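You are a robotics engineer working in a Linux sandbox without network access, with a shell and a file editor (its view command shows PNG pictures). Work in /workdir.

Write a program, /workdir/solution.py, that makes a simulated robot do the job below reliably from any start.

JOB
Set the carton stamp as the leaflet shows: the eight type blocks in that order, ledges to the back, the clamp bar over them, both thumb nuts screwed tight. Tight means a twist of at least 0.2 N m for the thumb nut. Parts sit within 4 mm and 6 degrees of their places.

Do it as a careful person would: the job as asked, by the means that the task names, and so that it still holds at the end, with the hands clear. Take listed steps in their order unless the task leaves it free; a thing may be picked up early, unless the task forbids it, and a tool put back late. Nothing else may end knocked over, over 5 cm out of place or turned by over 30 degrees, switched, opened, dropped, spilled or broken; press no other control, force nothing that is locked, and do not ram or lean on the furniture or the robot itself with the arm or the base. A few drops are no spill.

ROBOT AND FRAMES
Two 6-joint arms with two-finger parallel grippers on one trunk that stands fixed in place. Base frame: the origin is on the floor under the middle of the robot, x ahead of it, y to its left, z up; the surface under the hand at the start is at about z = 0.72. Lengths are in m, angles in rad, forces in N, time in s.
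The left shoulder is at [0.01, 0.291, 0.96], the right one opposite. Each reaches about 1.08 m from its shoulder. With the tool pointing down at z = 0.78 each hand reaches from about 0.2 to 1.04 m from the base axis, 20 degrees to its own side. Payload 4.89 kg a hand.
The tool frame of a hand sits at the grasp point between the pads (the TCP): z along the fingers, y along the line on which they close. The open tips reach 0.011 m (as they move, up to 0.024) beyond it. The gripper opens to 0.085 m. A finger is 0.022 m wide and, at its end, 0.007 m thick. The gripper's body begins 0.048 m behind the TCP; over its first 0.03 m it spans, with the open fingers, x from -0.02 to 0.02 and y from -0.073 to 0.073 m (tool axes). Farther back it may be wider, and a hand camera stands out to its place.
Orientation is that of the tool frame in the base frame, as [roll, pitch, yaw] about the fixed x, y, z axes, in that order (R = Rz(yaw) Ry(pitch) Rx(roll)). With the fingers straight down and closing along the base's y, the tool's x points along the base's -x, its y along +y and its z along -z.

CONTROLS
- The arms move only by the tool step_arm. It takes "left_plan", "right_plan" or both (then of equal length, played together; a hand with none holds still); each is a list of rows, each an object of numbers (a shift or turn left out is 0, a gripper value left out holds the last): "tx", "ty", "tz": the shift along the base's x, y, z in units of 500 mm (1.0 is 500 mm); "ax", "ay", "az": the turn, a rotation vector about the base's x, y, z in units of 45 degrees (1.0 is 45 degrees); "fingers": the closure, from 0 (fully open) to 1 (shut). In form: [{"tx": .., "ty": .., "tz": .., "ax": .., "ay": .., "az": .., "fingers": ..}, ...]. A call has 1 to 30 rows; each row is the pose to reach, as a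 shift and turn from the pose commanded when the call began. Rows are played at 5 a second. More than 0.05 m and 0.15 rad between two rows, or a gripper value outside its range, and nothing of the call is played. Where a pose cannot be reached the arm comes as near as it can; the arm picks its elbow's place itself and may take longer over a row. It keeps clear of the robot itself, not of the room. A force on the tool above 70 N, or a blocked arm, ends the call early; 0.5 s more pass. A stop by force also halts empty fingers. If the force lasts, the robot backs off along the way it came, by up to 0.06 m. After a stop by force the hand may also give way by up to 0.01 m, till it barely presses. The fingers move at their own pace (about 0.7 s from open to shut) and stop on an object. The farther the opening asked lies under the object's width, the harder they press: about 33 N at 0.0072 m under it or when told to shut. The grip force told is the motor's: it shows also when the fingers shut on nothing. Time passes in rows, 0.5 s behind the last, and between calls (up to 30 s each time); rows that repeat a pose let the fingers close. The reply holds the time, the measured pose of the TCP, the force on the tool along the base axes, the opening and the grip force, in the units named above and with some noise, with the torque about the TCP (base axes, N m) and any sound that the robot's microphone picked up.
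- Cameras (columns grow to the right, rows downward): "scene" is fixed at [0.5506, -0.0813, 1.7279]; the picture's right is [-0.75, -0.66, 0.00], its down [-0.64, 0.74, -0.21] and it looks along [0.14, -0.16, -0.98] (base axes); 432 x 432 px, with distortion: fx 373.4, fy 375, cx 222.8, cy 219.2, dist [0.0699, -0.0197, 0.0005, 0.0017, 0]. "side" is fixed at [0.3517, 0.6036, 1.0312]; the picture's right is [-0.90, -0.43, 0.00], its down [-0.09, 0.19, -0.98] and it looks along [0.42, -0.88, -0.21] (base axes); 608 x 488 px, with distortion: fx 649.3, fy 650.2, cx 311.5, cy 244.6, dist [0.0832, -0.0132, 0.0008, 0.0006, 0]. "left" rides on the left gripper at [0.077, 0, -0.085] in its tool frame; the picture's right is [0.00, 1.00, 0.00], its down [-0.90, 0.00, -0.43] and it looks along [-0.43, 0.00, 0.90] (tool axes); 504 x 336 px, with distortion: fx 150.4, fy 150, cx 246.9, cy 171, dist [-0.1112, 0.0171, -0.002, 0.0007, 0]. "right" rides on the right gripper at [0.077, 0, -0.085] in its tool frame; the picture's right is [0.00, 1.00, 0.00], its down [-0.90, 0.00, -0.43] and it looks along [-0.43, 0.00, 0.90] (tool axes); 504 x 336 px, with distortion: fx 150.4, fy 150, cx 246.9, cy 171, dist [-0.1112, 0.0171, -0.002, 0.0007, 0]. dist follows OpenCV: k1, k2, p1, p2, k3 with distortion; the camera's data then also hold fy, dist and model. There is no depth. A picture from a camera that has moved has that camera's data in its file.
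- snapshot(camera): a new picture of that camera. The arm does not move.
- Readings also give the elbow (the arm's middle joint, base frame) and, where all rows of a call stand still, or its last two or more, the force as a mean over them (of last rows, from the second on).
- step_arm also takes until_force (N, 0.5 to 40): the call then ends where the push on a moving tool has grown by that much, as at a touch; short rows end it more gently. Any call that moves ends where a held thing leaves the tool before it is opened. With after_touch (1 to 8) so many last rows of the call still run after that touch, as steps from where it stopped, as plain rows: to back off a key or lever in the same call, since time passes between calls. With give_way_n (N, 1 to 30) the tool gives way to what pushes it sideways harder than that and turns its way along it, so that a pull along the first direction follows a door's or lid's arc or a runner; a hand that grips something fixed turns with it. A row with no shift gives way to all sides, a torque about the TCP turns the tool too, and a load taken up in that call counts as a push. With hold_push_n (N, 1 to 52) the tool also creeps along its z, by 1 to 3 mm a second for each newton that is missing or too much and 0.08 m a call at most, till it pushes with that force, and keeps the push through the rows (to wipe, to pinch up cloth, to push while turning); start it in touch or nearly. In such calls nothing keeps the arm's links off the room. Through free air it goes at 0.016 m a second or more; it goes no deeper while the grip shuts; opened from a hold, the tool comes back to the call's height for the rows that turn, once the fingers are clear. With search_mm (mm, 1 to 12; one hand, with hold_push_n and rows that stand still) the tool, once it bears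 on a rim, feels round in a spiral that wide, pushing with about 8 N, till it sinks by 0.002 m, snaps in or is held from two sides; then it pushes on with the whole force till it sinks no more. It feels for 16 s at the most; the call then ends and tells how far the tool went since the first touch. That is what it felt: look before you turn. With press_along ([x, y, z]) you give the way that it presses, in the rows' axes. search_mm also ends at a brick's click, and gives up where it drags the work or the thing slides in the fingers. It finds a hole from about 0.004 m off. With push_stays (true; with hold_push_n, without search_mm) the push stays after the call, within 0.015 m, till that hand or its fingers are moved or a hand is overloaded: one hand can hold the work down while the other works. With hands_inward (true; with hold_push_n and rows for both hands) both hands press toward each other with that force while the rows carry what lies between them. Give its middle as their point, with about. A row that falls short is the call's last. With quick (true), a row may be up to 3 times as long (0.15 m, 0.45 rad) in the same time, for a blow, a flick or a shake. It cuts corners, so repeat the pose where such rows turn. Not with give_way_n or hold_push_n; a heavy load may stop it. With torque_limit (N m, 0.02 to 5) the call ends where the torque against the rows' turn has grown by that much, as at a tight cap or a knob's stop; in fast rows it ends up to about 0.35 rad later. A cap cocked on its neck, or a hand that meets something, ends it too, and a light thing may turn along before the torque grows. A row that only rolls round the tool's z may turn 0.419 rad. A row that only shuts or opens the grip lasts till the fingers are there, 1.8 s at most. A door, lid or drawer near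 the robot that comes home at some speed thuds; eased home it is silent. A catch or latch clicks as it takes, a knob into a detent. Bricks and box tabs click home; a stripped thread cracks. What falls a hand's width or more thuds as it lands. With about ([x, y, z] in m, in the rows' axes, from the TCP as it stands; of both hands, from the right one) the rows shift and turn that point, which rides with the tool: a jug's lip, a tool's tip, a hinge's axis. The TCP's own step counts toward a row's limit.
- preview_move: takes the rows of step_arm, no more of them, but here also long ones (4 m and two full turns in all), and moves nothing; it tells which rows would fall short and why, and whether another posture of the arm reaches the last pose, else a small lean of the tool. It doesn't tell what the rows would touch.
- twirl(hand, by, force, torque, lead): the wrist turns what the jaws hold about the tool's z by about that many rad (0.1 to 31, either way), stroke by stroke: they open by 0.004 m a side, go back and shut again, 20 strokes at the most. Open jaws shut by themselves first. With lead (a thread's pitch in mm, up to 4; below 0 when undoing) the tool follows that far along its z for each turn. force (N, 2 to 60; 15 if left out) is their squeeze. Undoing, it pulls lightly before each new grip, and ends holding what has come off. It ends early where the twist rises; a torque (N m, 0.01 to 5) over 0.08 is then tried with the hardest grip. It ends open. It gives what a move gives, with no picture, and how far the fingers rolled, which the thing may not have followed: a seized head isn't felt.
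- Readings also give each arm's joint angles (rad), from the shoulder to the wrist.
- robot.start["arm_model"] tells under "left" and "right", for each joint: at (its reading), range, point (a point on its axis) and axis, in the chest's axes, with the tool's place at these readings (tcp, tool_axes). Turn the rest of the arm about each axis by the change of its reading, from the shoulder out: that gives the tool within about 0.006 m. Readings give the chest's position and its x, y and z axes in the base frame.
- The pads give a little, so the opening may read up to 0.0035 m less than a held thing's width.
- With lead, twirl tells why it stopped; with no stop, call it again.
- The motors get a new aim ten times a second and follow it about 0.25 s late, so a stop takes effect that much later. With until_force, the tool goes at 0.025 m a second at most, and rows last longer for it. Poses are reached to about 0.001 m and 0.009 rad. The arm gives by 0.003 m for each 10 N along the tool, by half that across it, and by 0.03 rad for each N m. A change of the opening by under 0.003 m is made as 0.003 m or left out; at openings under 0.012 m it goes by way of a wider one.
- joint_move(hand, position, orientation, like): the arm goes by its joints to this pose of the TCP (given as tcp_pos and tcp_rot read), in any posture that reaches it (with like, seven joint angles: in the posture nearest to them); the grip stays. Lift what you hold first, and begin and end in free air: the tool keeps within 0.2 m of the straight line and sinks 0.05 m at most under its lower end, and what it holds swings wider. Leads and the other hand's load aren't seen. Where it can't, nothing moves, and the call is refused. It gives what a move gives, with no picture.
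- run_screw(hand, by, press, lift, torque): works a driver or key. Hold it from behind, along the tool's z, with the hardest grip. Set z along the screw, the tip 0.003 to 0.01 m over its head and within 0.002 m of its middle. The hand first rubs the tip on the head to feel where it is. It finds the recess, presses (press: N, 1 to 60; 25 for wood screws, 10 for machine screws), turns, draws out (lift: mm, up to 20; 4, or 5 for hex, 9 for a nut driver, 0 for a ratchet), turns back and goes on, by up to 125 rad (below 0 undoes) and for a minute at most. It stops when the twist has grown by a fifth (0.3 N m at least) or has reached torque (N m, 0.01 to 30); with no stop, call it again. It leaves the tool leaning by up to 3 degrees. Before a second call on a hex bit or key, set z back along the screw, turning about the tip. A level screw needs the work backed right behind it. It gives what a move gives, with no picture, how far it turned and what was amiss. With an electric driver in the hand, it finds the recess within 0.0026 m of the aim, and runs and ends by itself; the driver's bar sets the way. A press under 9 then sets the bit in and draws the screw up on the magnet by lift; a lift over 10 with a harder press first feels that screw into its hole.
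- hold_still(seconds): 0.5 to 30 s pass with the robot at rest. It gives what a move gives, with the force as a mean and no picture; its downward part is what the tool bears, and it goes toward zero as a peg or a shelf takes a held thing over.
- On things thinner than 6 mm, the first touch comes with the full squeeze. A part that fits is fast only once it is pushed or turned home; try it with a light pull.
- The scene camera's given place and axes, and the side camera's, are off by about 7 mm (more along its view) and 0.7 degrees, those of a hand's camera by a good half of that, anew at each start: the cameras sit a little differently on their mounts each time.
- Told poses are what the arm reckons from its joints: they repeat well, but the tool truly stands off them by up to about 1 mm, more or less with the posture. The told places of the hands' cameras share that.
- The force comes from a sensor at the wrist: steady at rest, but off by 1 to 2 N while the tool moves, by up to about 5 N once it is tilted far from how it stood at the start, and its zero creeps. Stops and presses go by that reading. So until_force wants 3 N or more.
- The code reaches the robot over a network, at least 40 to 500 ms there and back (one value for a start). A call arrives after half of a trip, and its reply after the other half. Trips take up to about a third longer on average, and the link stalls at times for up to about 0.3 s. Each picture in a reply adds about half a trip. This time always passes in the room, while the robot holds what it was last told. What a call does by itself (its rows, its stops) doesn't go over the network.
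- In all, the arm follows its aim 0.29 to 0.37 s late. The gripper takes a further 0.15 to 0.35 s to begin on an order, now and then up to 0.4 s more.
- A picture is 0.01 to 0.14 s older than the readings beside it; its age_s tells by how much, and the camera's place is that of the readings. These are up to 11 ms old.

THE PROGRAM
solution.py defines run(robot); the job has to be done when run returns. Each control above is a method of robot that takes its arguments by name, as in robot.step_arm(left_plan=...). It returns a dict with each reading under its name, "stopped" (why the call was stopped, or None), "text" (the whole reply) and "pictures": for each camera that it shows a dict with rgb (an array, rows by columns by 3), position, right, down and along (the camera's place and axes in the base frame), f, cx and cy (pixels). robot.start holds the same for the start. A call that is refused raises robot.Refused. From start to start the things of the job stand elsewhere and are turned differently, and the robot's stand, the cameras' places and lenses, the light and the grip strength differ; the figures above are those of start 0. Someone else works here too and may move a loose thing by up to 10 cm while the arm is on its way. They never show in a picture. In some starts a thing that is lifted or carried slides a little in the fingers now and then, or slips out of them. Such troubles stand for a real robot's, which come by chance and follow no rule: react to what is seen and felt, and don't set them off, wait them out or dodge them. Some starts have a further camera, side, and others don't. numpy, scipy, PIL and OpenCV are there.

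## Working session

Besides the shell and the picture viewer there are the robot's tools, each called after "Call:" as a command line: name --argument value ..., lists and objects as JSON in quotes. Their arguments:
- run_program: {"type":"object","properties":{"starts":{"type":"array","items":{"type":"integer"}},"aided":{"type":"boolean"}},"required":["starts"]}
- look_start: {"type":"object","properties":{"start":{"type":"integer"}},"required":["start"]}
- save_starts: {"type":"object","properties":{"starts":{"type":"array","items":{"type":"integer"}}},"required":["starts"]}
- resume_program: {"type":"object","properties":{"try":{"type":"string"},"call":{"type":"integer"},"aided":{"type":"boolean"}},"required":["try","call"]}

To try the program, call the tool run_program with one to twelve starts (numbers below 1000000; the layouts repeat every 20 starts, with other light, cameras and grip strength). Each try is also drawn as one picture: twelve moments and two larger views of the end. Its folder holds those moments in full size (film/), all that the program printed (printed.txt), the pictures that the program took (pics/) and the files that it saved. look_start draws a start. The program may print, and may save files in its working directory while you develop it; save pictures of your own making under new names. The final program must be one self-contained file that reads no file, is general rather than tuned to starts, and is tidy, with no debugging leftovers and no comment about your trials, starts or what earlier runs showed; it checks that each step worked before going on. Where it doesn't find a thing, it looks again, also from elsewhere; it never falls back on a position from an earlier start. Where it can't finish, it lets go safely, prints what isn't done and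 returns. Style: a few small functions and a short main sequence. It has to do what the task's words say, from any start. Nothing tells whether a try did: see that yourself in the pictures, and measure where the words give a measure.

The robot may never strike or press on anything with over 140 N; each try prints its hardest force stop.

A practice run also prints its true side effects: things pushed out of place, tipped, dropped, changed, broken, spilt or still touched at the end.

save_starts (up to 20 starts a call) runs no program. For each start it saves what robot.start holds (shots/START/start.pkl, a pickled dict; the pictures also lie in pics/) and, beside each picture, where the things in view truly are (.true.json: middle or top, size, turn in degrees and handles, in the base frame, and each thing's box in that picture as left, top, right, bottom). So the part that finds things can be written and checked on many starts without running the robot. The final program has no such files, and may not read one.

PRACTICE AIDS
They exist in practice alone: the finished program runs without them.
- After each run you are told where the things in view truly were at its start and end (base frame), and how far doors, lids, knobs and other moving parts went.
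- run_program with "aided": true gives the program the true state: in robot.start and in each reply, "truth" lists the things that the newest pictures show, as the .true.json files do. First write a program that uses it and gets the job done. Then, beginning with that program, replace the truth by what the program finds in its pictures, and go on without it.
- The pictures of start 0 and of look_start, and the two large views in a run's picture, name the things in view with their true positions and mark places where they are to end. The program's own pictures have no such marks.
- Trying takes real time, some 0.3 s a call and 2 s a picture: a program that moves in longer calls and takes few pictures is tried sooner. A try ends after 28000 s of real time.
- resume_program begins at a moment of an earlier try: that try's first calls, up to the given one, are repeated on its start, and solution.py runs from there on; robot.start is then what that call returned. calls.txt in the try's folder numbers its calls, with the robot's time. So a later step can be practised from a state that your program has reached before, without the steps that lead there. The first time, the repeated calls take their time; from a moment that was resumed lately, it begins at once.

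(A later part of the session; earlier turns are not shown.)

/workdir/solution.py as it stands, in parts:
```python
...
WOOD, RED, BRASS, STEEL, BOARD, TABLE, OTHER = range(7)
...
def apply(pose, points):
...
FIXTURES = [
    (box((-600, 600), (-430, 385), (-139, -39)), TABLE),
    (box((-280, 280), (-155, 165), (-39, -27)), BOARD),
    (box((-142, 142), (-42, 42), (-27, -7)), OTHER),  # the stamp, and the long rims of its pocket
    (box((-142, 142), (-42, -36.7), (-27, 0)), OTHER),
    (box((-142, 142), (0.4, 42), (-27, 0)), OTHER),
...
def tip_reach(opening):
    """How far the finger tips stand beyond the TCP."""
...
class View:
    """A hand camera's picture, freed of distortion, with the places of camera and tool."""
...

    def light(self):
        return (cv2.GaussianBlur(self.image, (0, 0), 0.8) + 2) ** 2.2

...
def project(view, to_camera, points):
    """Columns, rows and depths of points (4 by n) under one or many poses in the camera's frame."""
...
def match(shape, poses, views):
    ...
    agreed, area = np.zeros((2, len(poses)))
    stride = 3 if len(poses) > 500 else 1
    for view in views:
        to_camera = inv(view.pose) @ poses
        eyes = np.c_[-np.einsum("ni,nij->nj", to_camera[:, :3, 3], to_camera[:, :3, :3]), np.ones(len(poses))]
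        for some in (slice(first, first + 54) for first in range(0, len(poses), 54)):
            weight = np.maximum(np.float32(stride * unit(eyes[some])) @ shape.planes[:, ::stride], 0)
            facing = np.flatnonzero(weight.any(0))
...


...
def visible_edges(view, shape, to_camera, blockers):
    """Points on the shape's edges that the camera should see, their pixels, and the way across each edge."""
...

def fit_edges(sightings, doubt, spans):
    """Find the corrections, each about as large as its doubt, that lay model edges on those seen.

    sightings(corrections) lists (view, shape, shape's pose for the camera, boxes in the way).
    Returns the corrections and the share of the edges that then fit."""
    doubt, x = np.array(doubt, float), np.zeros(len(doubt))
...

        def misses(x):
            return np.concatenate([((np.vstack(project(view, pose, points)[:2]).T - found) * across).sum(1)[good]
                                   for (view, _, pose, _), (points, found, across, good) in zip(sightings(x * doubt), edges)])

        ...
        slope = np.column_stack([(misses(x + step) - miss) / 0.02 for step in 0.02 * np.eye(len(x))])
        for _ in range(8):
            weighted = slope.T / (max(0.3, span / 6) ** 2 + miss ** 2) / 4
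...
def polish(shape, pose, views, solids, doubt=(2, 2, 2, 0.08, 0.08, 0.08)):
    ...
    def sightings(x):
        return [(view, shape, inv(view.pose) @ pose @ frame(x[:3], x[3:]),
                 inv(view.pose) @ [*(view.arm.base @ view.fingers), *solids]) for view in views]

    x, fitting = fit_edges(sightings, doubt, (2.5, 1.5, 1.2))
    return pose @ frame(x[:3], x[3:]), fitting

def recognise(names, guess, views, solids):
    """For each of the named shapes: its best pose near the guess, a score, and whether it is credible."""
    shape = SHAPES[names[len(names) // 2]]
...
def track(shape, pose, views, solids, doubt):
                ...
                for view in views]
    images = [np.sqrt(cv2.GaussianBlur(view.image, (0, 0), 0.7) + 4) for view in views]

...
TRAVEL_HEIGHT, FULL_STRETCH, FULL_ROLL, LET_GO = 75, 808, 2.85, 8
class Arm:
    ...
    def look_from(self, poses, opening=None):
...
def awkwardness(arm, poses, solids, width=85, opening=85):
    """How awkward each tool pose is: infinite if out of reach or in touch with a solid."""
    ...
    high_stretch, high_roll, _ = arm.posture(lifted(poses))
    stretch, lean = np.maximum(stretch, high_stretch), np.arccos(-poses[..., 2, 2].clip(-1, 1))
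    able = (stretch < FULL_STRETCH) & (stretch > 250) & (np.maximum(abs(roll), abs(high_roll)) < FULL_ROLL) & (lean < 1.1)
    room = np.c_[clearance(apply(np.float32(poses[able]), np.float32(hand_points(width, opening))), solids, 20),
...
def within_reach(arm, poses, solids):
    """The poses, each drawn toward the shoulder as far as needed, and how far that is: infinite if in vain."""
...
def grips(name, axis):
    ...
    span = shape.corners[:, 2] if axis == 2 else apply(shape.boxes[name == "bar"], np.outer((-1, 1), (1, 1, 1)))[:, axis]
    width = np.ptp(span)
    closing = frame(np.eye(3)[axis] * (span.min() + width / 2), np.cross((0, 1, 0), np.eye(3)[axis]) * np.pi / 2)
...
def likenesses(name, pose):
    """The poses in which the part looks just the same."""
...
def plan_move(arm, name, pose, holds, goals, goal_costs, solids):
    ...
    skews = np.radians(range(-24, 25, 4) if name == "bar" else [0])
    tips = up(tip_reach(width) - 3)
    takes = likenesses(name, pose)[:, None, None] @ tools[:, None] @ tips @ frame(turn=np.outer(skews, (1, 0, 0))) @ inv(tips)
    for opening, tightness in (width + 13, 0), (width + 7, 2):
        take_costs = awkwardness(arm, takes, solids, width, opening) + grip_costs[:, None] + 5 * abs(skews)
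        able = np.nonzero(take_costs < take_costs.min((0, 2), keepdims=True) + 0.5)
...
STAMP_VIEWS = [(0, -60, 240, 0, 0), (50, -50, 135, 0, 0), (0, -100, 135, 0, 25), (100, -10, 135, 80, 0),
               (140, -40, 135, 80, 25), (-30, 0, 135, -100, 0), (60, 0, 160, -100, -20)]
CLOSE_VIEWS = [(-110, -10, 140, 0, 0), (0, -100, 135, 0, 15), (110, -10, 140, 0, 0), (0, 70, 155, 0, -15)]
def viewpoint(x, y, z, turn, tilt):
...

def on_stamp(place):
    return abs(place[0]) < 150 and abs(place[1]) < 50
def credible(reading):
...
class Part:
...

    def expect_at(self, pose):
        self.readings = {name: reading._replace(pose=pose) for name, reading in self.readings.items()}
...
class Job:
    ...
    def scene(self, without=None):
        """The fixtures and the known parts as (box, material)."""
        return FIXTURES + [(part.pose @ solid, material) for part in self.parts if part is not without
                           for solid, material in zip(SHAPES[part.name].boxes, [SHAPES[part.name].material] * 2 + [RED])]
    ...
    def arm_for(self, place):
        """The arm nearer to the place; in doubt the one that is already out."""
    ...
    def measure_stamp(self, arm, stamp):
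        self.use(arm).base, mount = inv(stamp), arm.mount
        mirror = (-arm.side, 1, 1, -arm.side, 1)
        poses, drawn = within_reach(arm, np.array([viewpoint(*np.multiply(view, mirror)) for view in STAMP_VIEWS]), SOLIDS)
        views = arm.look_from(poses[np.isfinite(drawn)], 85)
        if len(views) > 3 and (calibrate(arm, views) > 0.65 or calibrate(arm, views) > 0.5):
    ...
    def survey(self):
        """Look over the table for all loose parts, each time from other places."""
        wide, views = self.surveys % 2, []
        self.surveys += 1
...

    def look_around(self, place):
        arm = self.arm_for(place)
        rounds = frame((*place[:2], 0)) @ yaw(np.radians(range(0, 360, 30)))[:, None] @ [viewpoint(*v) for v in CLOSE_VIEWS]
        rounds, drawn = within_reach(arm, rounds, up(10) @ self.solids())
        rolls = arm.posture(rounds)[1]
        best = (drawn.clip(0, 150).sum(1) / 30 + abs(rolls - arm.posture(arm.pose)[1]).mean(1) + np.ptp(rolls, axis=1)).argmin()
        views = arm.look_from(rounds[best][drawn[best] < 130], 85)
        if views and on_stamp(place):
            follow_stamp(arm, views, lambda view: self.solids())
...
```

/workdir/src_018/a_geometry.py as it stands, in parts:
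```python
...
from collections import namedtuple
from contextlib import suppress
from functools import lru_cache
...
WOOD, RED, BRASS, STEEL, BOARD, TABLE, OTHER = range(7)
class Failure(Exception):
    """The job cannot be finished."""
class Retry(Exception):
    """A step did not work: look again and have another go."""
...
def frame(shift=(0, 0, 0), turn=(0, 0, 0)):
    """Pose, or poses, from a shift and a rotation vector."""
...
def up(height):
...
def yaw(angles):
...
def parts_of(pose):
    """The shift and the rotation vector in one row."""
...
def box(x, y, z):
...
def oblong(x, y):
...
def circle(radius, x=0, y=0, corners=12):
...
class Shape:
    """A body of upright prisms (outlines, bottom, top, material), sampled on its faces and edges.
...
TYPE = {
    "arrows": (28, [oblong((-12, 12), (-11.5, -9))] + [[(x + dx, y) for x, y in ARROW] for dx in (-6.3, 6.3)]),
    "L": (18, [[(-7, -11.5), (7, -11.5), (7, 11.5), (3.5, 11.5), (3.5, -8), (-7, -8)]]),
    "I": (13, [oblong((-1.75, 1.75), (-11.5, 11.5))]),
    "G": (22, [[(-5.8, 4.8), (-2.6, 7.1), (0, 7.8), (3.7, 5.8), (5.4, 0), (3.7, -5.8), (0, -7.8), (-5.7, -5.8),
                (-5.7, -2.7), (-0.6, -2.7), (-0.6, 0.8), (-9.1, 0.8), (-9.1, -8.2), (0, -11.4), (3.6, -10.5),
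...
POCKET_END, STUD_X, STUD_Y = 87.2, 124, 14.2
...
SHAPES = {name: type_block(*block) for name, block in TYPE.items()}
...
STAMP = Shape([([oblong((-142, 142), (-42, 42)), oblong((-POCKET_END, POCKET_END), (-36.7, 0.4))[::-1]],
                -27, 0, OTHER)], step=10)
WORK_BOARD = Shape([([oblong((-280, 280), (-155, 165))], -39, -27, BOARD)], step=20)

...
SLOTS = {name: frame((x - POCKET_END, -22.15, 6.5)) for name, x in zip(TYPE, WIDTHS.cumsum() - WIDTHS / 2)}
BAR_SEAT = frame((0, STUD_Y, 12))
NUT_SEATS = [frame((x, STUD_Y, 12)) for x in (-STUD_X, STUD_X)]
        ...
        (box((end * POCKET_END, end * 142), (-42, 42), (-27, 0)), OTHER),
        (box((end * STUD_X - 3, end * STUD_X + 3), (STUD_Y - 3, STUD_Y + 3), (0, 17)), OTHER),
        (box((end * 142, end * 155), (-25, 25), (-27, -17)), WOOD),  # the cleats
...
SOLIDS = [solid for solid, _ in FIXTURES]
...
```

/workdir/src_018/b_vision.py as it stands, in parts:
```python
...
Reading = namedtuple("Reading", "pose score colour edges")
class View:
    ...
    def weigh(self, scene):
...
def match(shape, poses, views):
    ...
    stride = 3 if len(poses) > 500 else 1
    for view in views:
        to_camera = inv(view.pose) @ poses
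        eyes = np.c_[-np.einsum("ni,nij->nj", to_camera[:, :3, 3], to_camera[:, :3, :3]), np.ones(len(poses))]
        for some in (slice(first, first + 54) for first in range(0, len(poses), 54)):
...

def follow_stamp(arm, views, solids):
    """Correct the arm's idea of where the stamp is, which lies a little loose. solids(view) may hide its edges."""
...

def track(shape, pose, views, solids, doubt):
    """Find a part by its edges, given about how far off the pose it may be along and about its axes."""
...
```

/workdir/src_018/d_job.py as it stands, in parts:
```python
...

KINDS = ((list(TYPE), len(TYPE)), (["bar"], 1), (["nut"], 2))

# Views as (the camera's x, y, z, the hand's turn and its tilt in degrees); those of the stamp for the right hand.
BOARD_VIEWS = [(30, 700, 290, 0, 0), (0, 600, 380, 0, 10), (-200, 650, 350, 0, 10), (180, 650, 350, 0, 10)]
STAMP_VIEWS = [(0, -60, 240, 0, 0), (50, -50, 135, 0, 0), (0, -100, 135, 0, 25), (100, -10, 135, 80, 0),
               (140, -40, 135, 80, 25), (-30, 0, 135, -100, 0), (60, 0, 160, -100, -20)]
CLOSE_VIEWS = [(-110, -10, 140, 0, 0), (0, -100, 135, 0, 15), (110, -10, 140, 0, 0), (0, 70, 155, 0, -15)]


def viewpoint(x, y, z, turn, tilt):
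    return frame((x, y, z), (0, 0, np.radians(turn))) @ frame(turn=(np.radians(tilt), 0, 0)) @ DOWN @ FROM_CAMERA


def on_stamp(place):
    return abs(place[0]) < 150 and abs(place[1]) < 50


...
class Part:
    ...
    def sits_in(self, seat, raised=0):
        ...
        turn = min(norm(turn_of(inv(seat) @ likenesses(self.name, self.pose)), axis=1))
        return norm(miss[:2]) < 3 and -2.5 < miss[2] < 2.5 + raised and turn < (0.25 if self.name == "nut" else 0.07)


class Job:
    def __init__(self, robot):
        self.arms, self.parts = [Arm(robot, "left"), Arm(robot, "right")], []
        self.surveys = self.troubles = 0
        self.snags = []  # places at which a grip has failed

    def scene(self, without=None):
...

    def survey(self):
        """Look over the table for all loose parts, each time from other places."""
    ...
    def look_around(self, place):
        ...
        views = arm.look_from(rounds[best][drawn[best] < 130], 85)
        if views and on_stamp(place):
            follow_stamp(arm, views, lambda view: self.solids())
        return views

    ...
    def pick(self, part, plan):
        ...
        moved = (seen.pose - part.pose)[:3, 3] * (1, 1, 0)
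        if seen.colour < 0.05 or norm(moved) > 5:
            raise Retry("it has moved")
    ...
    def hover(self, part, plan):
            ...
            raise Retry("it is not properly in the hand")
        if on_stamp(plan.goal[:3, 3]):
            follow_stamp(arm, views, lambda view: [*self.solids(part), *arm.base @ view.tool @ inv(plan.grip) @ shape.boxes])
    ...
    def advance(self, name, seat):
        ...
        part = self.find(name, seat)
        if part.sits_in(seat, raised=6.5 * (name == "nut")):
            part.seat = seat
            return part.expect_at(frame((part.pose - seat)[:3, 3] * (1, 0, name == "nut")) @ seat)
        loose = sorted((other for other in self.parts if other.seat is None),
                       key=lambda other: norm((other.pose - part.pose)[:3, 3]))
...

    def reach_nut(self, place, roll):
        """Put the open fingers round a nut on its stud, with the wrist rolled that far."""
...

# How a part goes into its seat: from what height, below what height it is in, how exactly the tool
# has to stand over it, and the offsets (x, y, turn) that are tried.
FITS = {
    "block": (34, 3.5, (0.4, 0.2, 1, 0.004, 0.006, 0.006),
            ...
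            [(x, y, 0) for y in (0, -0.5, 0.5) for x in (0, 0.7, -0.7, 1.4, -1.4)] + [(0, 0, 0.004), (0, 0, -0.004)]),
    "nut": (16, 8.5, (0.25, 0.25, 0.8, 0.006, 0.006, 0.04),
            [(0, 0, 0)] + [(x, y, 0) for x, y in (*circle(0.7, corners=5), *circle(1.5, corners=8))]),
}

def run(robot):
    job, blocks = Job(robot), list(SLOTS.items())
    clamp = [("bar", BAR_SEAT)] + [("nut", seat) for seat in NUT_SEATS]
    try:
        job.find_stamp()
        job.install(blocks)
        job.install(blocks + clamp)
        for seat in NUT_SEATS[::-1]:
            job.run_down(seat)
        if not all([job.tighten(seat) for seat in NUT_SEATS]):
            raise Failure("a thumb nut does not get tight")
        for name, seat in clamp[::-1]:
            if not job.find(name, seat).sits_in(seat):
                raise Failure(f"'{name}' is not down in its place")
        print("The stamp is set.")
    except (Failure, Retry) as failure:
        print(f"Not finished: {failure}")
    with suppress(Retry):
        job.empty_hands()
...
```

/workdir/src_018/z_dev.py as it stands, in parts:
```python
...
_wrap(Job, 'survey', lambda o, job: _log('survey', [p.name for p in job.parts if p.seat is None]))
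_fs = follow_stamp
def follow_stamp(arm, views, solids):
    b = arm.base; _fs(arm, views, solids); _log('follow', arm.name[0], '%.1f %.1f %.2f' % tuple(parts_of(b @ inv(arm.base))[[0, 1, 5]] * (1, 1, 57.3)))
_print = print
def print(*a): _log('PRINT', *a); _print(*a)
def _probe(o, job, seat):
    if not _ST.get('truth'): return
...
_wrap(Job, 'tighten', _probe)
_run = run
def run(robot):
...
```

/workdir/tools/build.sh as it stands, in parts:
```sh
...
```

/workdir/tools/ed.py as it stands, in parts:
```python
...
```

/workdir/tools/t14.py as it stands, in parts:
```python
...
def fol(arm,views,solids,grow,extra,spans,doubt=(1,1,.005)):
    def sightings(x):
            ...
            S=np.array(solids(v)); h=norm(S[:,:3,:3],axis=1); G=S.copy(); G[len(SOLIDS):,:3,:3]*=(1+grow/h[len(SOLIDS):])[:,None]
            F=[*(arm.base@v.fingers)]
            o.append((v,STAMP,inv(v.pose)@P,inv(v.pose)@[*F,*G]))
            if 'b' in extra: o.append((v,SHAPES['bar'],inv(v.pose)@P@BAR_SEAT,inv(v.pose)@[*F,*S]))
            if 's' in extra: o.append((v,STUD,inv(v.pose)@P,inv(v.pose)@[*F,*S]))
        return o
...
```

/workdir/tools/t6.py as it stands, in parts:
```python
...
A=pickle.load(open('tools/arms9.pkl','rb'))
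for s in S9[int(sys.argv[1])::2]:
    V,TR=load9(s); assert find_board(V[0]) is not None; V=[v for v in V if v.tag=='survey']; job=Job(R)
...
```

View /workdir/view/a.png

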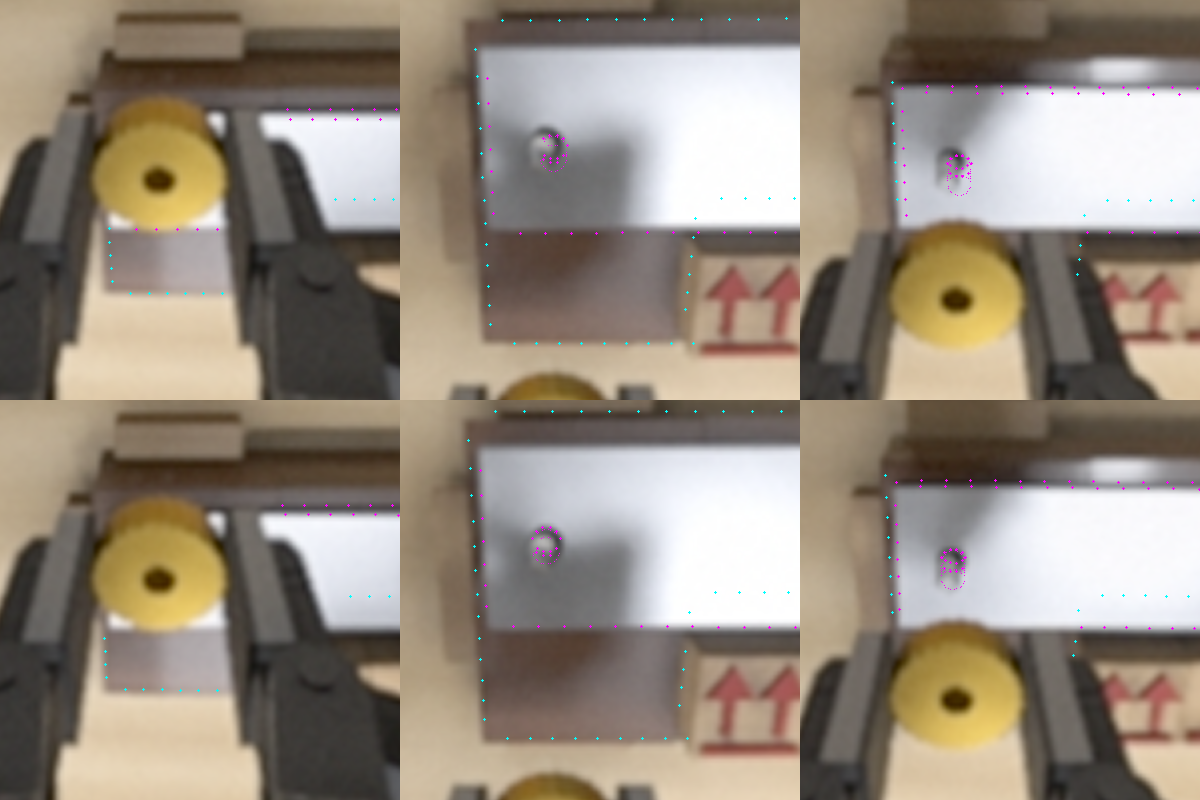

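```bash
cd /workdir && export OMP_NUM_THREADS=1 OPENBLAS_NUM_THREADS=1; python - <<'E'
exec(open('tools/ed.py').read())
T='tools/t14.py'
between(T,"VAR=","out=[]","""TOP=Shape([([oblong((-139,139),(-21,21))],-6.5,-6,STEEL)],step=10)
VAR={'now':(0,'',(5,3,1.5,1.2)),'gt':(4,'t',(5,3,1.5,1.2)),'gts':(4,'ts',(5,3,1.5,1.2)),'g7ts':(7,'ts',(5,3,1.5,1.2)),'g7':(7,'',(5,3,1.5,1.2)),'g7t':(7,'t',(5,3,1.5,1.2))}
""")
sub(T,"            if 's' in extra","            if 't' in extra: o.append((v,TOP,inv(v.pose)@P@BAR_SEAT,inv(v.pose)@[*F,*S]))\n            if 's' in extra")
E
python tools/t14.py 0 & python tools/t14.py 1; wait; cat >> tools/t14b.py <<'E'
    sg=np.sign([o[1][0] for o in O]); print('     outward',(D[:,0]*sg)[ok].mean().round(2),(D[:,0]*sg)[ok].std().round(2))
E
python tools/t14b.py
```

```text
22 48
now ok mean [0.05 0.55] sd [0.71 0.46] r [0.75 1.58] fail r [0.63 0.83 1.06] auc 0.70 s8 [ 0.03 -0.02] [0.12 0.12]
     outward 0.33 0.63
gt ok mean [-0.29  0.28] sd [0.62 1.01] r [0.74 1.37] fail r [0.46 1.12 1.9 ] auc 0.75 s8 [-1.22  1.45] [0.44 0.54]
     outward -0.01 0.68
gts ok mean [-0.17  0.3 ] sd [0.6  1.01] r [0.65 1.38] fail r [0.69 1.28 2.57] auc 0.81 s8 [-1.91  1.57] [0.54 0.54]
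     outward -0.1 0.61
g7ts ok mean [-0.19  0.32] sd [0.61 1.02] r [0.69 1.45] fail r [0.81 1.27 2.54] auc 0.81 s8 [-1.93  1.57] [0.48 0.53]
     outward -0.11 0.64
g7 ok mean [-0.04  0.59] sd [0.78 0.56] r [0.8  1.74] fail r [0.67 0.82 1.23] auc 0.68 s8 [ 0.03 -0.02] [0.14 0.42]
     outward 0.35 0.7
g7t ok mean [-0.35  0.3 ] sd [0.86 1.02] r [0.98 1.56] fail r [0.65 1.22 1.72] auc 0.73 s8 [-1.13  1.45] [0.44 0.54]
     outward -0.09 0.92
```

```bash
cd /workdir && export OMP_NUM_THREADS=1 OPENBLAS_NUM_THREADS=1; python - <<'E'
exec(open('tools/ed.py').read())
T='tools/t14.py'
between(T,"VAR=","out=[]","""VAR={'now':(0,'',(5,3,1.5,1.2)),'gl':(4,'l',(5,3,1.5,1.2)),'gtsl':(4,'tsl',(5,3,1.5,1.2)),'tsl':(0,'tsl',(4,3,1.5,1.2)),'ntsl':(300,'tsl',(5,3,1.5,1.2)),'ntl':(300,'tl',(5,3,1.5,1.2))}
""")
sub(T,"            F=[*(arm.base@v.fingers)]\n","            F=[*(arm.base@v.fingers)]+[box((np.sign(v.tool[0,3])*75,np.sign(v.tool[0,3])*74),(-200,200),(-50,200))]*('l' in extra)\n")
sub(T,"            o.append((v,STAMP,","            if grow<99: o.append((v,STAMP,")
E
python tools/t14.py 0 & python tools/t14.py 1; wait; cat >> tools/t14b.py <<'E'
import sys
for k in sys.argv[1:]: print(k,' '.join('%s%s:%.1f,%.1f'%(o[0],'lr'[int(o[1][0]>0)],*(o[1][:2]+o[2]-o[3][k])) for o in O if o[1][2]<40.9))
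E
python tools/t14b.py gtsl ntsl
```

```text
22 48
now ok mean [0.05 0.55] sd [0.71 0.46] r [0.75 1.58] fail r [0.63 0.83 1.06] auc 0.70 s8 [ 0.03 -0.02] [0.12 0.12]
     outward 0.33 0.63
gl ok mean [0.1  0.46] sd [0.38 0.46] r [0.71 1.11] fail r [0.62 0.78 1.24] auc 0.79 s8 [-0.12 -0.12] [0.81 0.32]
     outward 0.11 0.38
gtsl ok mean [-0.19  0.18] sd [0.6  0.66] r [0.66 1.34] fail r [0.75 1.43 2.94] auc 0.90 s8 [-2.12  1.75] [0.6  0.52]
     outward -0.19 0.6
tsl ok mean [-0.14  0.2 ] sd [0.6  0.63] r [0.64 1.31] fail r [0.8  1.5  2.95] auc 0.91 s8 [-2.19  1.73] [0.55 0.53]
     outward -0.21 0.58
ntsl ok mean [-0.46  0.17] sd [0.64 0.71] r [1.   1.46] fail r [0.79 1.44 2.58] auc 0.82 s8 [-1.72  1.74] [0.57 0.49]
     outward -0.16 0.77
ntl ok mean [-0.35  0.14] sd [0.75 0.7 ] r [1.07 1.5 ] fail r [0.76 1.43 2.43] auc 0.84 s8 [-1.85  1.56] [0.52 0.51]
     outward -0.2 0.8
gtsl 0l:-0.0,-0.7 0r:-0.3,-0.3 11l:-0.1,0.9 11r:-0.4,0.4 16l:-0.5,1.2 16r:0.3,-0.2 39l:-0.4,-0.3 39r:-0.2,-0.6 8l:-0.2,0.6 8r:-0.9,0.4 10l:1.3,-0.7 10r:0.3,-0.3 15l:-0.9,0.7 15r:-1.0,-0.9 15r:-1.4,1.3 15r:-0.3,-0.2 18l:0.1,1.0 18r:0.2,0.2 7l:-0.3,-0.1 7r:-0.4,-0.1 9l:1.0,0.5 9r:-0.2,1.0
ntsl 0l:-0.7,-0.7 0r:-0.6,-0.4 11l:-0.9,0.9 11r:-0.7,0.4 16l:-0.8,1.3 16r:0.1,-0.3 39l:-0.6,-0.3 39r:-0.3,-0.8 8l:-0.5,0.6 8r:-1.1,0.3 10l:1.2,-0.7 10r:0.4,-0.4 15l:-1.1,0.8 15r:-1.1,-0.9 15r:-1.7,1.3 15r:-0.4,-0.3 18l:-0.1,1.1 18r:-0.2,0.4 7l:-0.7,-0.1 7r:-1.0,-0.3 9l:0.8,0.6 9r:-0.3,1.2
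```

```bash
cd /workdir && export OMP_NUM_THREADS=1 OPENBLAS_NUM_THREADS=1; python - <<'E'
exec(open('tools/ed.py').read())
sub(A,"(end * STUD_X - 3, end * STUD_X + 3), (STUD_Y - 3, STUD_Y + 3), (0, 17)), OTHER),","(end * STUD_X - 2, end * STUD_X + 2), (STUD_Y - 2, STUD_Y + 2), (0, 17)), OTHER),  # a stud")
sub(A,"WORK_BOARD = ","""BAR_TOP = Shape([([oblong((-139, 139), (STUD_Y - 21, STUD_Y + 21))], 5.5, 6, STEEL)], step=10)
STUDS = Shape([([circle(3, x, STUD_Y) for x in (-STUD_X, STUD_X)], 6, 17, STEEL)], step=2)
WORK_BOARD = """)
between(B,"def follow_stamp","def track",'''def realign(arm, views, shapes, solids):
    """Shift the arm's frame so that the shapes fixed in it fit the views. solids(view) may hide their edges."""
    def sightings(x):
        return [(view, shape, inv(view.pose) @ frame((*x[:2], 0), (0, 0, x[2])),
                 inv(view.pose) @ [*(arm.base @ view.fingers), *solids(view)]) for view in views for shape in shapes]

    x, _ = fit_edges(sightings, (1, 1, 0.005), (5, 3, 1.5, 1.2))
    arm.base = inv(frame((*x[:2], 0), (0, 0, x[2]))) @ arm.base


''')
sub(D,"    def survey(self):",'''    def follow_stamp(self, arm, views, place, held=None, grip=None):
        """The stamp lies a little loose, so measure it anew for work at a place on it, by the nearest edges."""
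        clamped = any(part.name == "bar" and part.sits_in(BAR_SEAT) for part in self.parts if part is not held)
        far_side = [box(np.sign(place[0]) * np.array([-160, 76]), (-80, 80), (10, 11))] * bool(abs(place[0]) > 110)

        def solids(view):
            load = arm.base @ view.tool @ inv(grip) @ SHAPES[held.name].boxes if held else []
            return [*self.solids(held), *far_side, *load]

        if views and on_stamp(place):
            realign(arm, views, [STAMP] + [BAR_TOP, STUDS] * clamped, solids)

    def survey(self):''')
sub(D,"""        if views and on_stamp(place):
            follow_stamp(arm, views, lambda view: self.solids())
""","""        self.follow_stamp(arm, views, place)
""")
between(D,"        if on_stamp(plan.goal[:3, 3]):","        for view in views:\n            view.weigh(self.scene(part))\n            view.told","        self.follow_stamp(arm, views, plan.goal[:3, 3], part, plan.grip)\n")
sub(D,'"nut": (16, 8.5,','"nut": (16, 7.5,')
sub(D,"*circle(0.7, corners=5), *circle(1.5, corners=8)","*circle(0.8, corners=5), *circle(1.5, corners=8)")
between(Z,"_fs = follow_stamp","_print = print","""_fs = realign
def realign(arm, *a):
    b = arm.base; _fs(arm, *a); _log('follow', arm.name[0], '%.1f %.1f %.2f' % tuple(parts_of(b @ inv(arm.base))[[0, 1, 5]] * (1, 1, 57.3)))
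""")
E
sh tools/build.sh; python - <<'E'
exec(open('/workdir/tools/off.py').read())
for n,e in (('018_start15',81),('015_start14',144)):
    r=Run(n); V=r.views(e); sol=SOLIDS+list(r.E[e][4][-27:])
    o=recognise(['nut'],r.E[e][2],V,sol)['nut']; print(_p(o.pose),np.array(o[1:]))
class R: start=pickle.load(open('shots/0/start.pkl','rb'))
job=Job(R); job.parts=[Part({'bar':Reading(BAR_SEAT,1,1,1)}),Part({'nut':Reading(NUT_SEATS[1],1,1,1)})]; arm=V[0].arm
for v in V: v.arm=arm
b=arm.base; job.follow_stamp(arm,V,NUT_SEATS[1][:3,3]); print(_d(np.eye(4),b@inv(arm.base)),_p(recognise(['nut'],NUT_SEATS[1],V,sol)['nut'].pose))
job.follow_stamp(arm,V,NUT_SEATS[1][:3,3],job.parts[1],setting_grips('nut')[1][0])
E
grep -B3 "PRINT nut: the grip" runs/018_start9/log.txt | cut -c1-120;  grep -B2 "PRINT nut: it has" runs/018_start15/log.txt | cut -c1-120; awk '{ if (length($0) > 120) n++ } END {print n}' src/[a-d]*.py
```

```text
1336 solution.py
[125.5 13.9 18.5|t1.2 y103.2] [684.17   0.87   0.79]
[125.7 13.7 12.2|t0.6 y-137.5] [645.55   0.81   0.76]
(1.0 -0.2 -0.0|-0.0 -0.0 0.0) [124.8 13.8 12.2|t1.0 y-16.4]
c543 p207 t1220 plan nut 7.6 left [-262.0 -16.1 -0.6|t180.0 y-82.6] w25/38 goal [-124.0 14.2 12.0|t0.0 y-90.0]
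c545 p208 t1225 e65 track nut (-0.0 0.2 0.0|0.0 0.0 -0.0) q0.91 e0.82 w38.8 
c547 p208 t1230 feel [-261.9 -15.8 -0.9|t179.7 y-82.5] free [0.4 0.1 0.2] [-0.02  0.06 -0.01]
c550 p208 t1236 PRINT nut: the grip missed; looking again
c601 p227 t1232 plan nut 5.5 right [298.4 -14.4 -5.5|t179.0 y-179.2] w25/38 goal [0.0 -220.0 -33.0|t0.0 y90.0]
c603 p228 t1242 e72 track nut (-0.0 0.5 0.3|-0.0 -0.1 -0.0) q0.05 e0.77 w39.1 
c603 p228 t1242 PRINT nut: it has moved; looking again
14
```

```bash
cd /workdir && python - <<'E'
exec(open('tools/ed.py').read())
sub(A,"from contextlib import suppress","from contextlib import contextmanager, suppress")
sub(D,"if seen.colour < 0.05 or norm(moved) > 5:","if seen.colour + seen.edges < 0.5 or norm(moved) > 5:")
between(D,"    def reach_nut","\n\n# How a part goes",'''    @contextmanager
    def at_nut(self, place, roll):
        """Put the open fingers round a nut on its stud, with the wrist rolled that far; afterwards let go."""
        arm = self.use(min(self.arms, key=lambda arm: arm.posture(frame(place) @ DOWN)[0]))
        tool = frame(place) @ setting_grips("nut")[1][0]
        tool = tool @ yaw(roll - arm.posture(tool)[1])
        arm.travel(up(15) @ tool, 40)
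        arm.settle(up(15) @ tool)
        arm.feel((0, 0, -15), 2.5)
        try:
            yield arm, tool
        finally:
            arm.release()

    def run_down(self, seat):
        """Turn a nut down its thread, 1 mm a turn, in long strokes until it meets the bar."""
        nut = self.part_in(seat) or self.find("nut", seat)
        height, stroke = (nut.pose - seat)[2, 3].clip(0, 6.2), yaw(np.linspace(0, 5.4, 29)[1:])
        with self.at_nut((up(height) @ seat)[:3, 3], -2.7) as (arm, tool):
            for turns in np.arange(14) * 5.4 / (2 * np.pi):
                arm.settle(up(-min(turns + 0.4, height)) @ tool, FITS["nut"].slack)
                arm.grip(0)
                if arm.play(arm.pose @ stroke, torque_limit=0.13):
                    return nut.expect_at(seat)
                arm.grip(40)
                arm.play(arm.pose @ inv(stroke[1::2]))
        self.install([("nut", seat)])
        raise Retry("a nut does not run down its stud")

    def tighten(self, seat):
        """Turn the nut until it resists firmly or, where the pads slip before that, enough; tells if it does."""
        with self.at_nut(seat[:3, 3], -1.5) as (arm, _):
            return any("torque asked" in str(arm.call("twirl", hand=arm.name, by=4, force=60, torque=torque, lead=1))
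                       for torque in (0.28, 0.28, 0.25, 0.22, 0.22, 0.21))

    def screw_down(self):
        """Run both nuts down, then tighten both, and see that they and the bar are down."""
        for _ in range(3):
            try:
                for seat in NUT_SEATS[::-1]:
                    self.run_down(seat)
                if not all([self.tighten(seat) for seat in NUT_SEATS]):
                    raise Retry("a nut does not get tight")
                for name, seat in CLAMP[::-1]:
                    if not self.find(name, seat).take_seat(seat):
                        raise Retry(f"the {name} is not down")
                return
            except Retry as trouble:
                print(f"nuts: {trouble}; trying again")
        raise Failure("the thumb nuts could not be screwed down")
''')
between(D,"\n\n# How a part goes",None,'''

def run(robot):
    job = Job(robot)
    try:
        job.find_stamp()
        job.install(BLOCKS)
        job.install(BLOCKS + CLAMP)  # checks the whole row once more before the bar goes on
        job.screw_down()
        print("The stamp is set.")
    except (Failure, Retry) as failure:
        undone = [f"placing '{name}'" for name, seat in BLOCKS + CLAMP if not job.part_in(seat)]
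        print(f"Stopped: {failure}. Not done: {', '.join(undone + ['tightening the nuts'])}.")
    with suppress(Retry):
        job.empty_hands()
        for arm in job.arms:
            arm.park()
''')
sub(D,'''(["nut"], 2))
''','''(["nut"], 2))
BLOCKS, CLAMP = list(SLOTS.items()), [("bar", BAR_SEAT)] + [("nut", seat) for seat in NUT_SEATS]

# How a part goes into its seat: from what height, below what height it is in, how exactly the tool
# has to stand over it, and the offsets (x, y, turn) at which it is offered to the seat.
Fit = namedtuple("Fit", "height home slack nudges")
FITS = {
    "block": Fit(34, 3.5, (0.4, 0.2, 1, 0.004, 0.006, 0.006),
                 [(x, y, 0) for x in (0, 0.9, -0.9) for y in (0, -0.6, 0.6)]),
    "bar": Fit(28, 4, (0.2, 0.2, 1, 0.004, 0.004, 0.0015),
               [(x, y, 0) for y in (0, -0.5, 0.5) for x in (0, 0.7, -0.7, 1.4, -1.4)]
               + [(0, 0, 0.004), (0, 0, -0.004)]),
    "nut": Fit(16, 7.5, (0.25, 0.25, 0.8, 0.006, 0.006, 0.04),
               [(0, 0, 0)] + [(x, y, 0) for x, y in (*circle(0.8, corners=5), *circle(1.5, corners=8))]),
}
''')
between(D,"        if part.sits_in(seat, raised=6.5","        loose = sorted",'''        if part.take_seat(seat, raised=6.5 * (name == "nut")):
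            return
''')
sub(D,'''if self.name == "nut" else 0.07)
''','''if self.name == "nut" else 0.07)

    def take_seat(self, seat, raised=0):
        """The same; if so, from now on the seat says where the part is, but for the play that it has."""
        if self.sits_in(seat, raised):
            self.seat = seat
            self.expect_at(frame((self.pose - seat)[:3, 3] * (self.name in TYPE, 0, raised > 0)) @ seat)
        return self.seat is seat
''')
between(Z,"def _probe","_run = run","")
E
awk 'length($0) > 120 {print FILENAME": "$0}' src/[a-d]*.py
```

```text
src/a_geometry.py:                     edges += [((*(a + s * along[:2]), z), along, out, (0, 0, way)) for z, way in ((top, 1), (bottom, -1))
src/b_vision.py:             evidence, seen = sample(view, to_camera[some], shape.points[:, stride * facing], shape.materials[stride * facing])
src/b_vision.py:                                    for (view, _, pose, _), (points, found, across, good) in zip(sightings(x * doubt), edges)])
src/b_vision.py:                 for view, camera in zip(views, cameras) for shape, pose in ((STAMP, stamp), (WORK_BOARD, stamp @ board))]
src/b_vision.py:     outlines = [visible_edges(view, shape, inv(view.pose) @ pose, inv(view.pose) @ [*(view.arm.base @ view.fingers), *solids])
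src/c_motion.py:     able = (stretch < FULL_STRETCH) & (stretch > 250) & (np.maximum(abs(roll), abs(high_roll)) < FULL_ROLL) & (lean < 1.1)
src/c_motion.py:     span = shape.corners[:, 2] if axis == 2 else apply(shape.boxes[name == "bar"], np.outer((-1, 1), (1, 1, 1)))[:, axis]
src/c_motion.py:     takes = likenesses(name, pose)[:, None, None] @ tools[:, None] @ tips @ frame(turn=np.outer(skews, (1, 0, 0))) @ inv(tips)
src/c_motion.py:         costs = (awkwardness(arm, puts, solids, width, width + LET_GO) + goal_costs[:, None])[:, index] + take_costs[able]
src/d_job.py:                            for solid, material in zip(SHAPES[part.name].boxes, [SHAPES[part.name].material] * 2 + [RED])]
src/d_job.py:         poses, drawn = within_reach(arm, np.array([viewpoint(*np.multiply(view, mirror)) for view in STAMP_VIEWS]), SOLIDS)
src/d_job.py:                     turns = np.array([viewpoint(-arm.side * x, y, 150, arm.side * turn, 0) for turn in (30 * wide, 60, 100)])
src/d_job.py:         rounds = frame((*place[:2], 0)) @ yaw(np.radians(range(0, 360, 30)))[:, None] @ [viewpoint(*v) for v in CLOSE_VIEWS]
src/d_job.py:         best = (drawn.clip(0, 150).sum(1) / 30 + abs(rolls - arm.posture(arm.pose)[1]).mean(1) + np.ptp(rolls, axis=1)).argmin()
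```

```bash
cd /workdir && export OMP_NUM_THREADS=1 OPENBLAS_NUM_THREADS=1; python - <<'E'
exec(open('tools/ed.py').read())
sub(A,"""(0, 0, way)) for z, way in ((top, 1), (bottom, -1))
                              for s""","""(0, 0, way))
                              for z, way in ((top, 1), (bottom, -1))
                              for s""")
sub(B,"""    stride = 3 if len(poses) > 500 else 1
""","""    stride = 3 if len(poses) > 500 else 1
    points, planes, materials = (array[..., ::stride] for array in (shape.points, shape.planes, shape.materials))
""")
sub(B,"@ shape.planes[:, ::stride], 0)","@ planes, 0)")
sub(B,"shape.points[:, stride * facing], shape.materials[stride * facing])","points[:, facing], materials[facing])")
sub(B,"    def light(self):",'''    def sighting(self, shape, pose, solids):
        """This view and a shape, with the shape's pose and the boxes that may hide it in the camera's frame."""
        return self, shape, inv(self.pose) @ pose, inv(self.pose) @ [*(self.arm.base @ self.fingers), *solids]

    def light(self):''')
sub(B,"def fit_edges(",'''def edge_misses(sightings, edges):
    """By how many pixels the sighted shapes' edges miss those that were found."""
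    return np.concatenate([((np.vstack(project(view, pose, points)[:2]).T - found) * across).sum(1)[good]
                           for (view, _, pose, _), (points, found, across, good) in zip(sightings, edges)])


def fit_edges(''')
between(B,"\n        def misses(x):","        for _ in range(8):",'''        miss = edge_misses(sightings(x * doubt), edges)
        slope = np.column_stack([(edge_misses(sightings((x + step) * doubt), edges) - miss) / 0.02
                                 for step in 0.02 * np.eye(len(x))])
''')
sub(B,"sightings(corrections) lists (view, shape, shape's pose for the camera, boxes in the way).\n    Returns","sightings(corrections) lists what should then be seen, each as View.sighting gives it.\n    Returns")
sub(B,"for view, camera in zip(views, cameras) for shape,","for view, camera in zip(views, cameras)\n                for shape,")
between(B,"        return [(view, shape, inv(view.pose) @ pose @ frame(x[:3], x[3:]),","\n    x, fitting = fit_edges(sightings, doubt","        return [view.sighting(shape, pose @ frame(x[:3], x[3:]), solids) for view in views]\n")
between(B,"        return [(view, shape, inv(view.pose) @ frame((*x[:2], 0)","\n    x, _ = fit_edges","""        pose = frame((*x[:2], 0), (0, 0, x[2]))
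        return [view.sighting(shape, pose, solids(view)) for view in views for shape in shapes]
""")
between(B,"    outlines = [visible_edges(view, shape, inv","    images = ","    outlines = [visible_edges(*view.sighting(shape, pose, solids)) for view in views]\n")
sub(B,"its best pose near the guess, a score, and whether it is credible.","its best pose near the guess, and how well that fits the views.")
sub(C,"""    stretch, lean = np.maximum(stretch, high_stretch), np.arccos(-poses[..., 2, 2].clip(-1, 1))
""","""    stretch, roll = np.maximum(stretch, high_stretch), np.maximum(abs(roll), abs(high_roll))
    lean = np.arccos(-poses[..., 2, 2].clip(-1, 1))
""")
sub(C,"(np.maximum(abs(roll), abs(high_roll)) < FULL_ROLL)","(roll < FULL_ROLL)")
between(C,"    span = shape.corners[:, 2] if axis","    width = np.ptp",'''    body = apply(shape.boxes[name == "bar"], np.outer((-1, 1), (1, 1, 1)))
    span = (shape.corners if axis == 2 else body)[:, axis]
''')
between(C,"    tips = up(tip_reach(width) - 3)","    for opening, tightness",'''    tips = up(tip_reach(width) - 3)
    skewed = tools[:, None] @ tips @ frame(turn=np.outer(skews, (1, 0, 0))) @ inv(tips)
    takes = likenesses(name, pose)[:, None, None] @ skewed
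''')
sub(C,"""[:, index] + take_costs[able]
        costs += tightness + 0.15 * rolling + np.where((name == "bar") & (rolling > 2.2), np.inf, 0)
""","""[:, index]
        costs += take_costs[able] + tightness + 0.15 * rolling
        costs[(name == "bar") & (rolling > 2.2)] = np.inf
""")
between(D,"        return FIXTURES + [(part.pose @ solid","\n    def solids","        return FIXTURES + [piece for part in self.parts if part is not without for piece in part.pieces()]\n")
sub(D,"    def expect_at(self, pose):",'''    def pieces(self):
        shape = SHAPES[self.name]
        return zip(self.pose @ shape.boxes, (shape.material, shape.material, RED))

    def expect_at(self, pose):''')
between(D,"        mirror = (-arm.side","        views = arm.look_from(poses[np.isfinite",'''        poses = [viewpoint(*view) for view in np.multiply(STAMP_VIEWS, (-arm.side, 1, 1, -arm.side, 1))]
        poses, drawn = within_reach(arm, np.array(poses), SOLIDS)
''')
between(D,"        wide, views = self.surveys % 2, []","        for view in views:\n            view.weigh(FIXTURES)",'''        views, self.surveys = [], self.surveys + 1
        for arm in sorted(self.arms, key=lambda arm: arm.pose[2, 3]):
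            views += self.use(arm).look_from(survey_poses(arm, staggered=self.surveys % 2 == 0), 85)
''')
sub(D,"def on_stamp(place):",'''def survey_poses(arm, staggered):
    """Poses within reach from which the arm sees its half of the table, row by row."""
    for row, y in enumerate(range(90 + 40 * staggered, -280, -95)):
        for x in range(55 - 45 * staggered, 380, 120)[::(-1) ** row]:
            poses = [viewpoint(-arm.side * x, y, 150, arm.side * turn, 0) for turn in (30 * staggered, 60, 100)]
            yield from np.array(poses)[np.isfinite(awkwardness(arm, np.array(poses), SOLIDS))][:1]


def on_stamp(place):''')
between(D,"    def look_around(self, place):","        views = arm.look_from(rounds[best]",'''    def look_around(self, place):
        """Views of the place from four sides, in the round that is easiest for the arm."""
        arm = self.arm_for(place)
        rounds = yaw(np.radians(range(0, 360, 30)))[:, None] @ [viewpoint(*view) for view in CLOSE_VIEWS]
        rounds, drawn = within_reach(arm, frame((*place[:2], 0)) @ rounds, up(10) @ self.solids())
        rolls = arm.posture(rounds)[1] - arm.posture(arm.pose)[1]
        best = (drawn.clip(0, 150).sum(1) / 30 + abs(rolls).mean(1) + np.ptp(rolls, axis=1)).argmin()
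''')
E
awk 'length($0) > 120 {print FILENAME": "$0}' src/[a-d]*.py; sh tools/build.sh; python -m pyflakes solution.py 2>/dev/null | head
sed -i 's/for s in S9\[int(sys.argv\[1\])::2\]:/for s in S9[int(sys.argv[1])::int((sys.argv+[2])[2])]:/' tools/t6.py; (python tools/t6.py 10 12 > /tmp/a.txt 2>&1 &  python - <<'E'
exec(open('/workdir/tools/off.py').read())
# dry run of the whole program against a robot that only moves and shows one picture
class R:
    start=pickle.load(open('shots/0/start.pkl','rb'))
    class Refused(Exception): pass
    def __init__(s): s.r=dict(s.start,stopped=None); s.n=0
    def snapshot(s,camera): return s.start
    def twirl(s,**k): return dict(s.r,stopped='the torque asked')
    def step_arm(s,**k):
        h='left' if 'left_plan' in k else 'right'; w=k[h+'_plan'][-1]; r=s.r=dict(s.r); s.n+=1
        r[h+'_tcp_pos']=np.add(r[h+'_tcp_pos'],[w[a]/2 for a in('tx','ty','tz')])
        r[h+'_tcp_rot']=(Rotation.from_rotvec([w[a]*np.pi/4 for a in('ax','ay','az')])*Rotation.from_euler('xyz',r[h+'_tcp_rot'])).as_euler('xyz')
        return dict(r,stopped='x' if 'torque_limit' in k and s.n%3==0 else None)
job=Job(R())
for a in job.arms: a.base=inv(frame((775,-118,759),(0,0,-np.pi/2))); a.white=np.float32([1e4]*3); a.board_hue=.55
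print([len(list(survey_poses(a,g))) for a in job.arms for g in (False,True)])
job.parts=[Part({n:Reading(s,1,1,1)}) for n,s in BLOCKS+CLAMP]
print([p.take_seat(s,6.5*(n=='nut')) for p,(n,s) in zip(job.parts,BLOCKS+CLAMP)])
job.look_around(np.array([124,14.,12])); job.inspect=lambda p:p; job.screw_down(); job.discover=lambda v:0; job.survey(); print('ok')
E
wait); cut -c1-100 /tmp/a.txt | head -4
```

```text
1360 solution.py
[12, 14, 12, 19]
[True, True, True, True, True, True, True, True, True, True, True]
ok
start 17 11 t36 wrong: []
   L [175 -188 -30|t90 y-11] -> ('r', '7.5', '[164 -204 -9|t150 y-127]', 28, 41, '[-60 -220 -26|t0 y
   I [293 48 -25|t0 y-168] -> ('r', '5.5', '[296 49 -2|t165 y12]', 28, 41, '[-60 -220 -26|t0 y-135]'
   G [-304 -84 -25|t0 y-94] -> ('l', '4.7', '[-307 -83 -3|t180 y-4]', 22, 35, '[-60 -220 -26|t0 y-13
```

```bash
cd /workdir && rm -rf src_019 && cp -r src src_019
```

```text
(no output)
```

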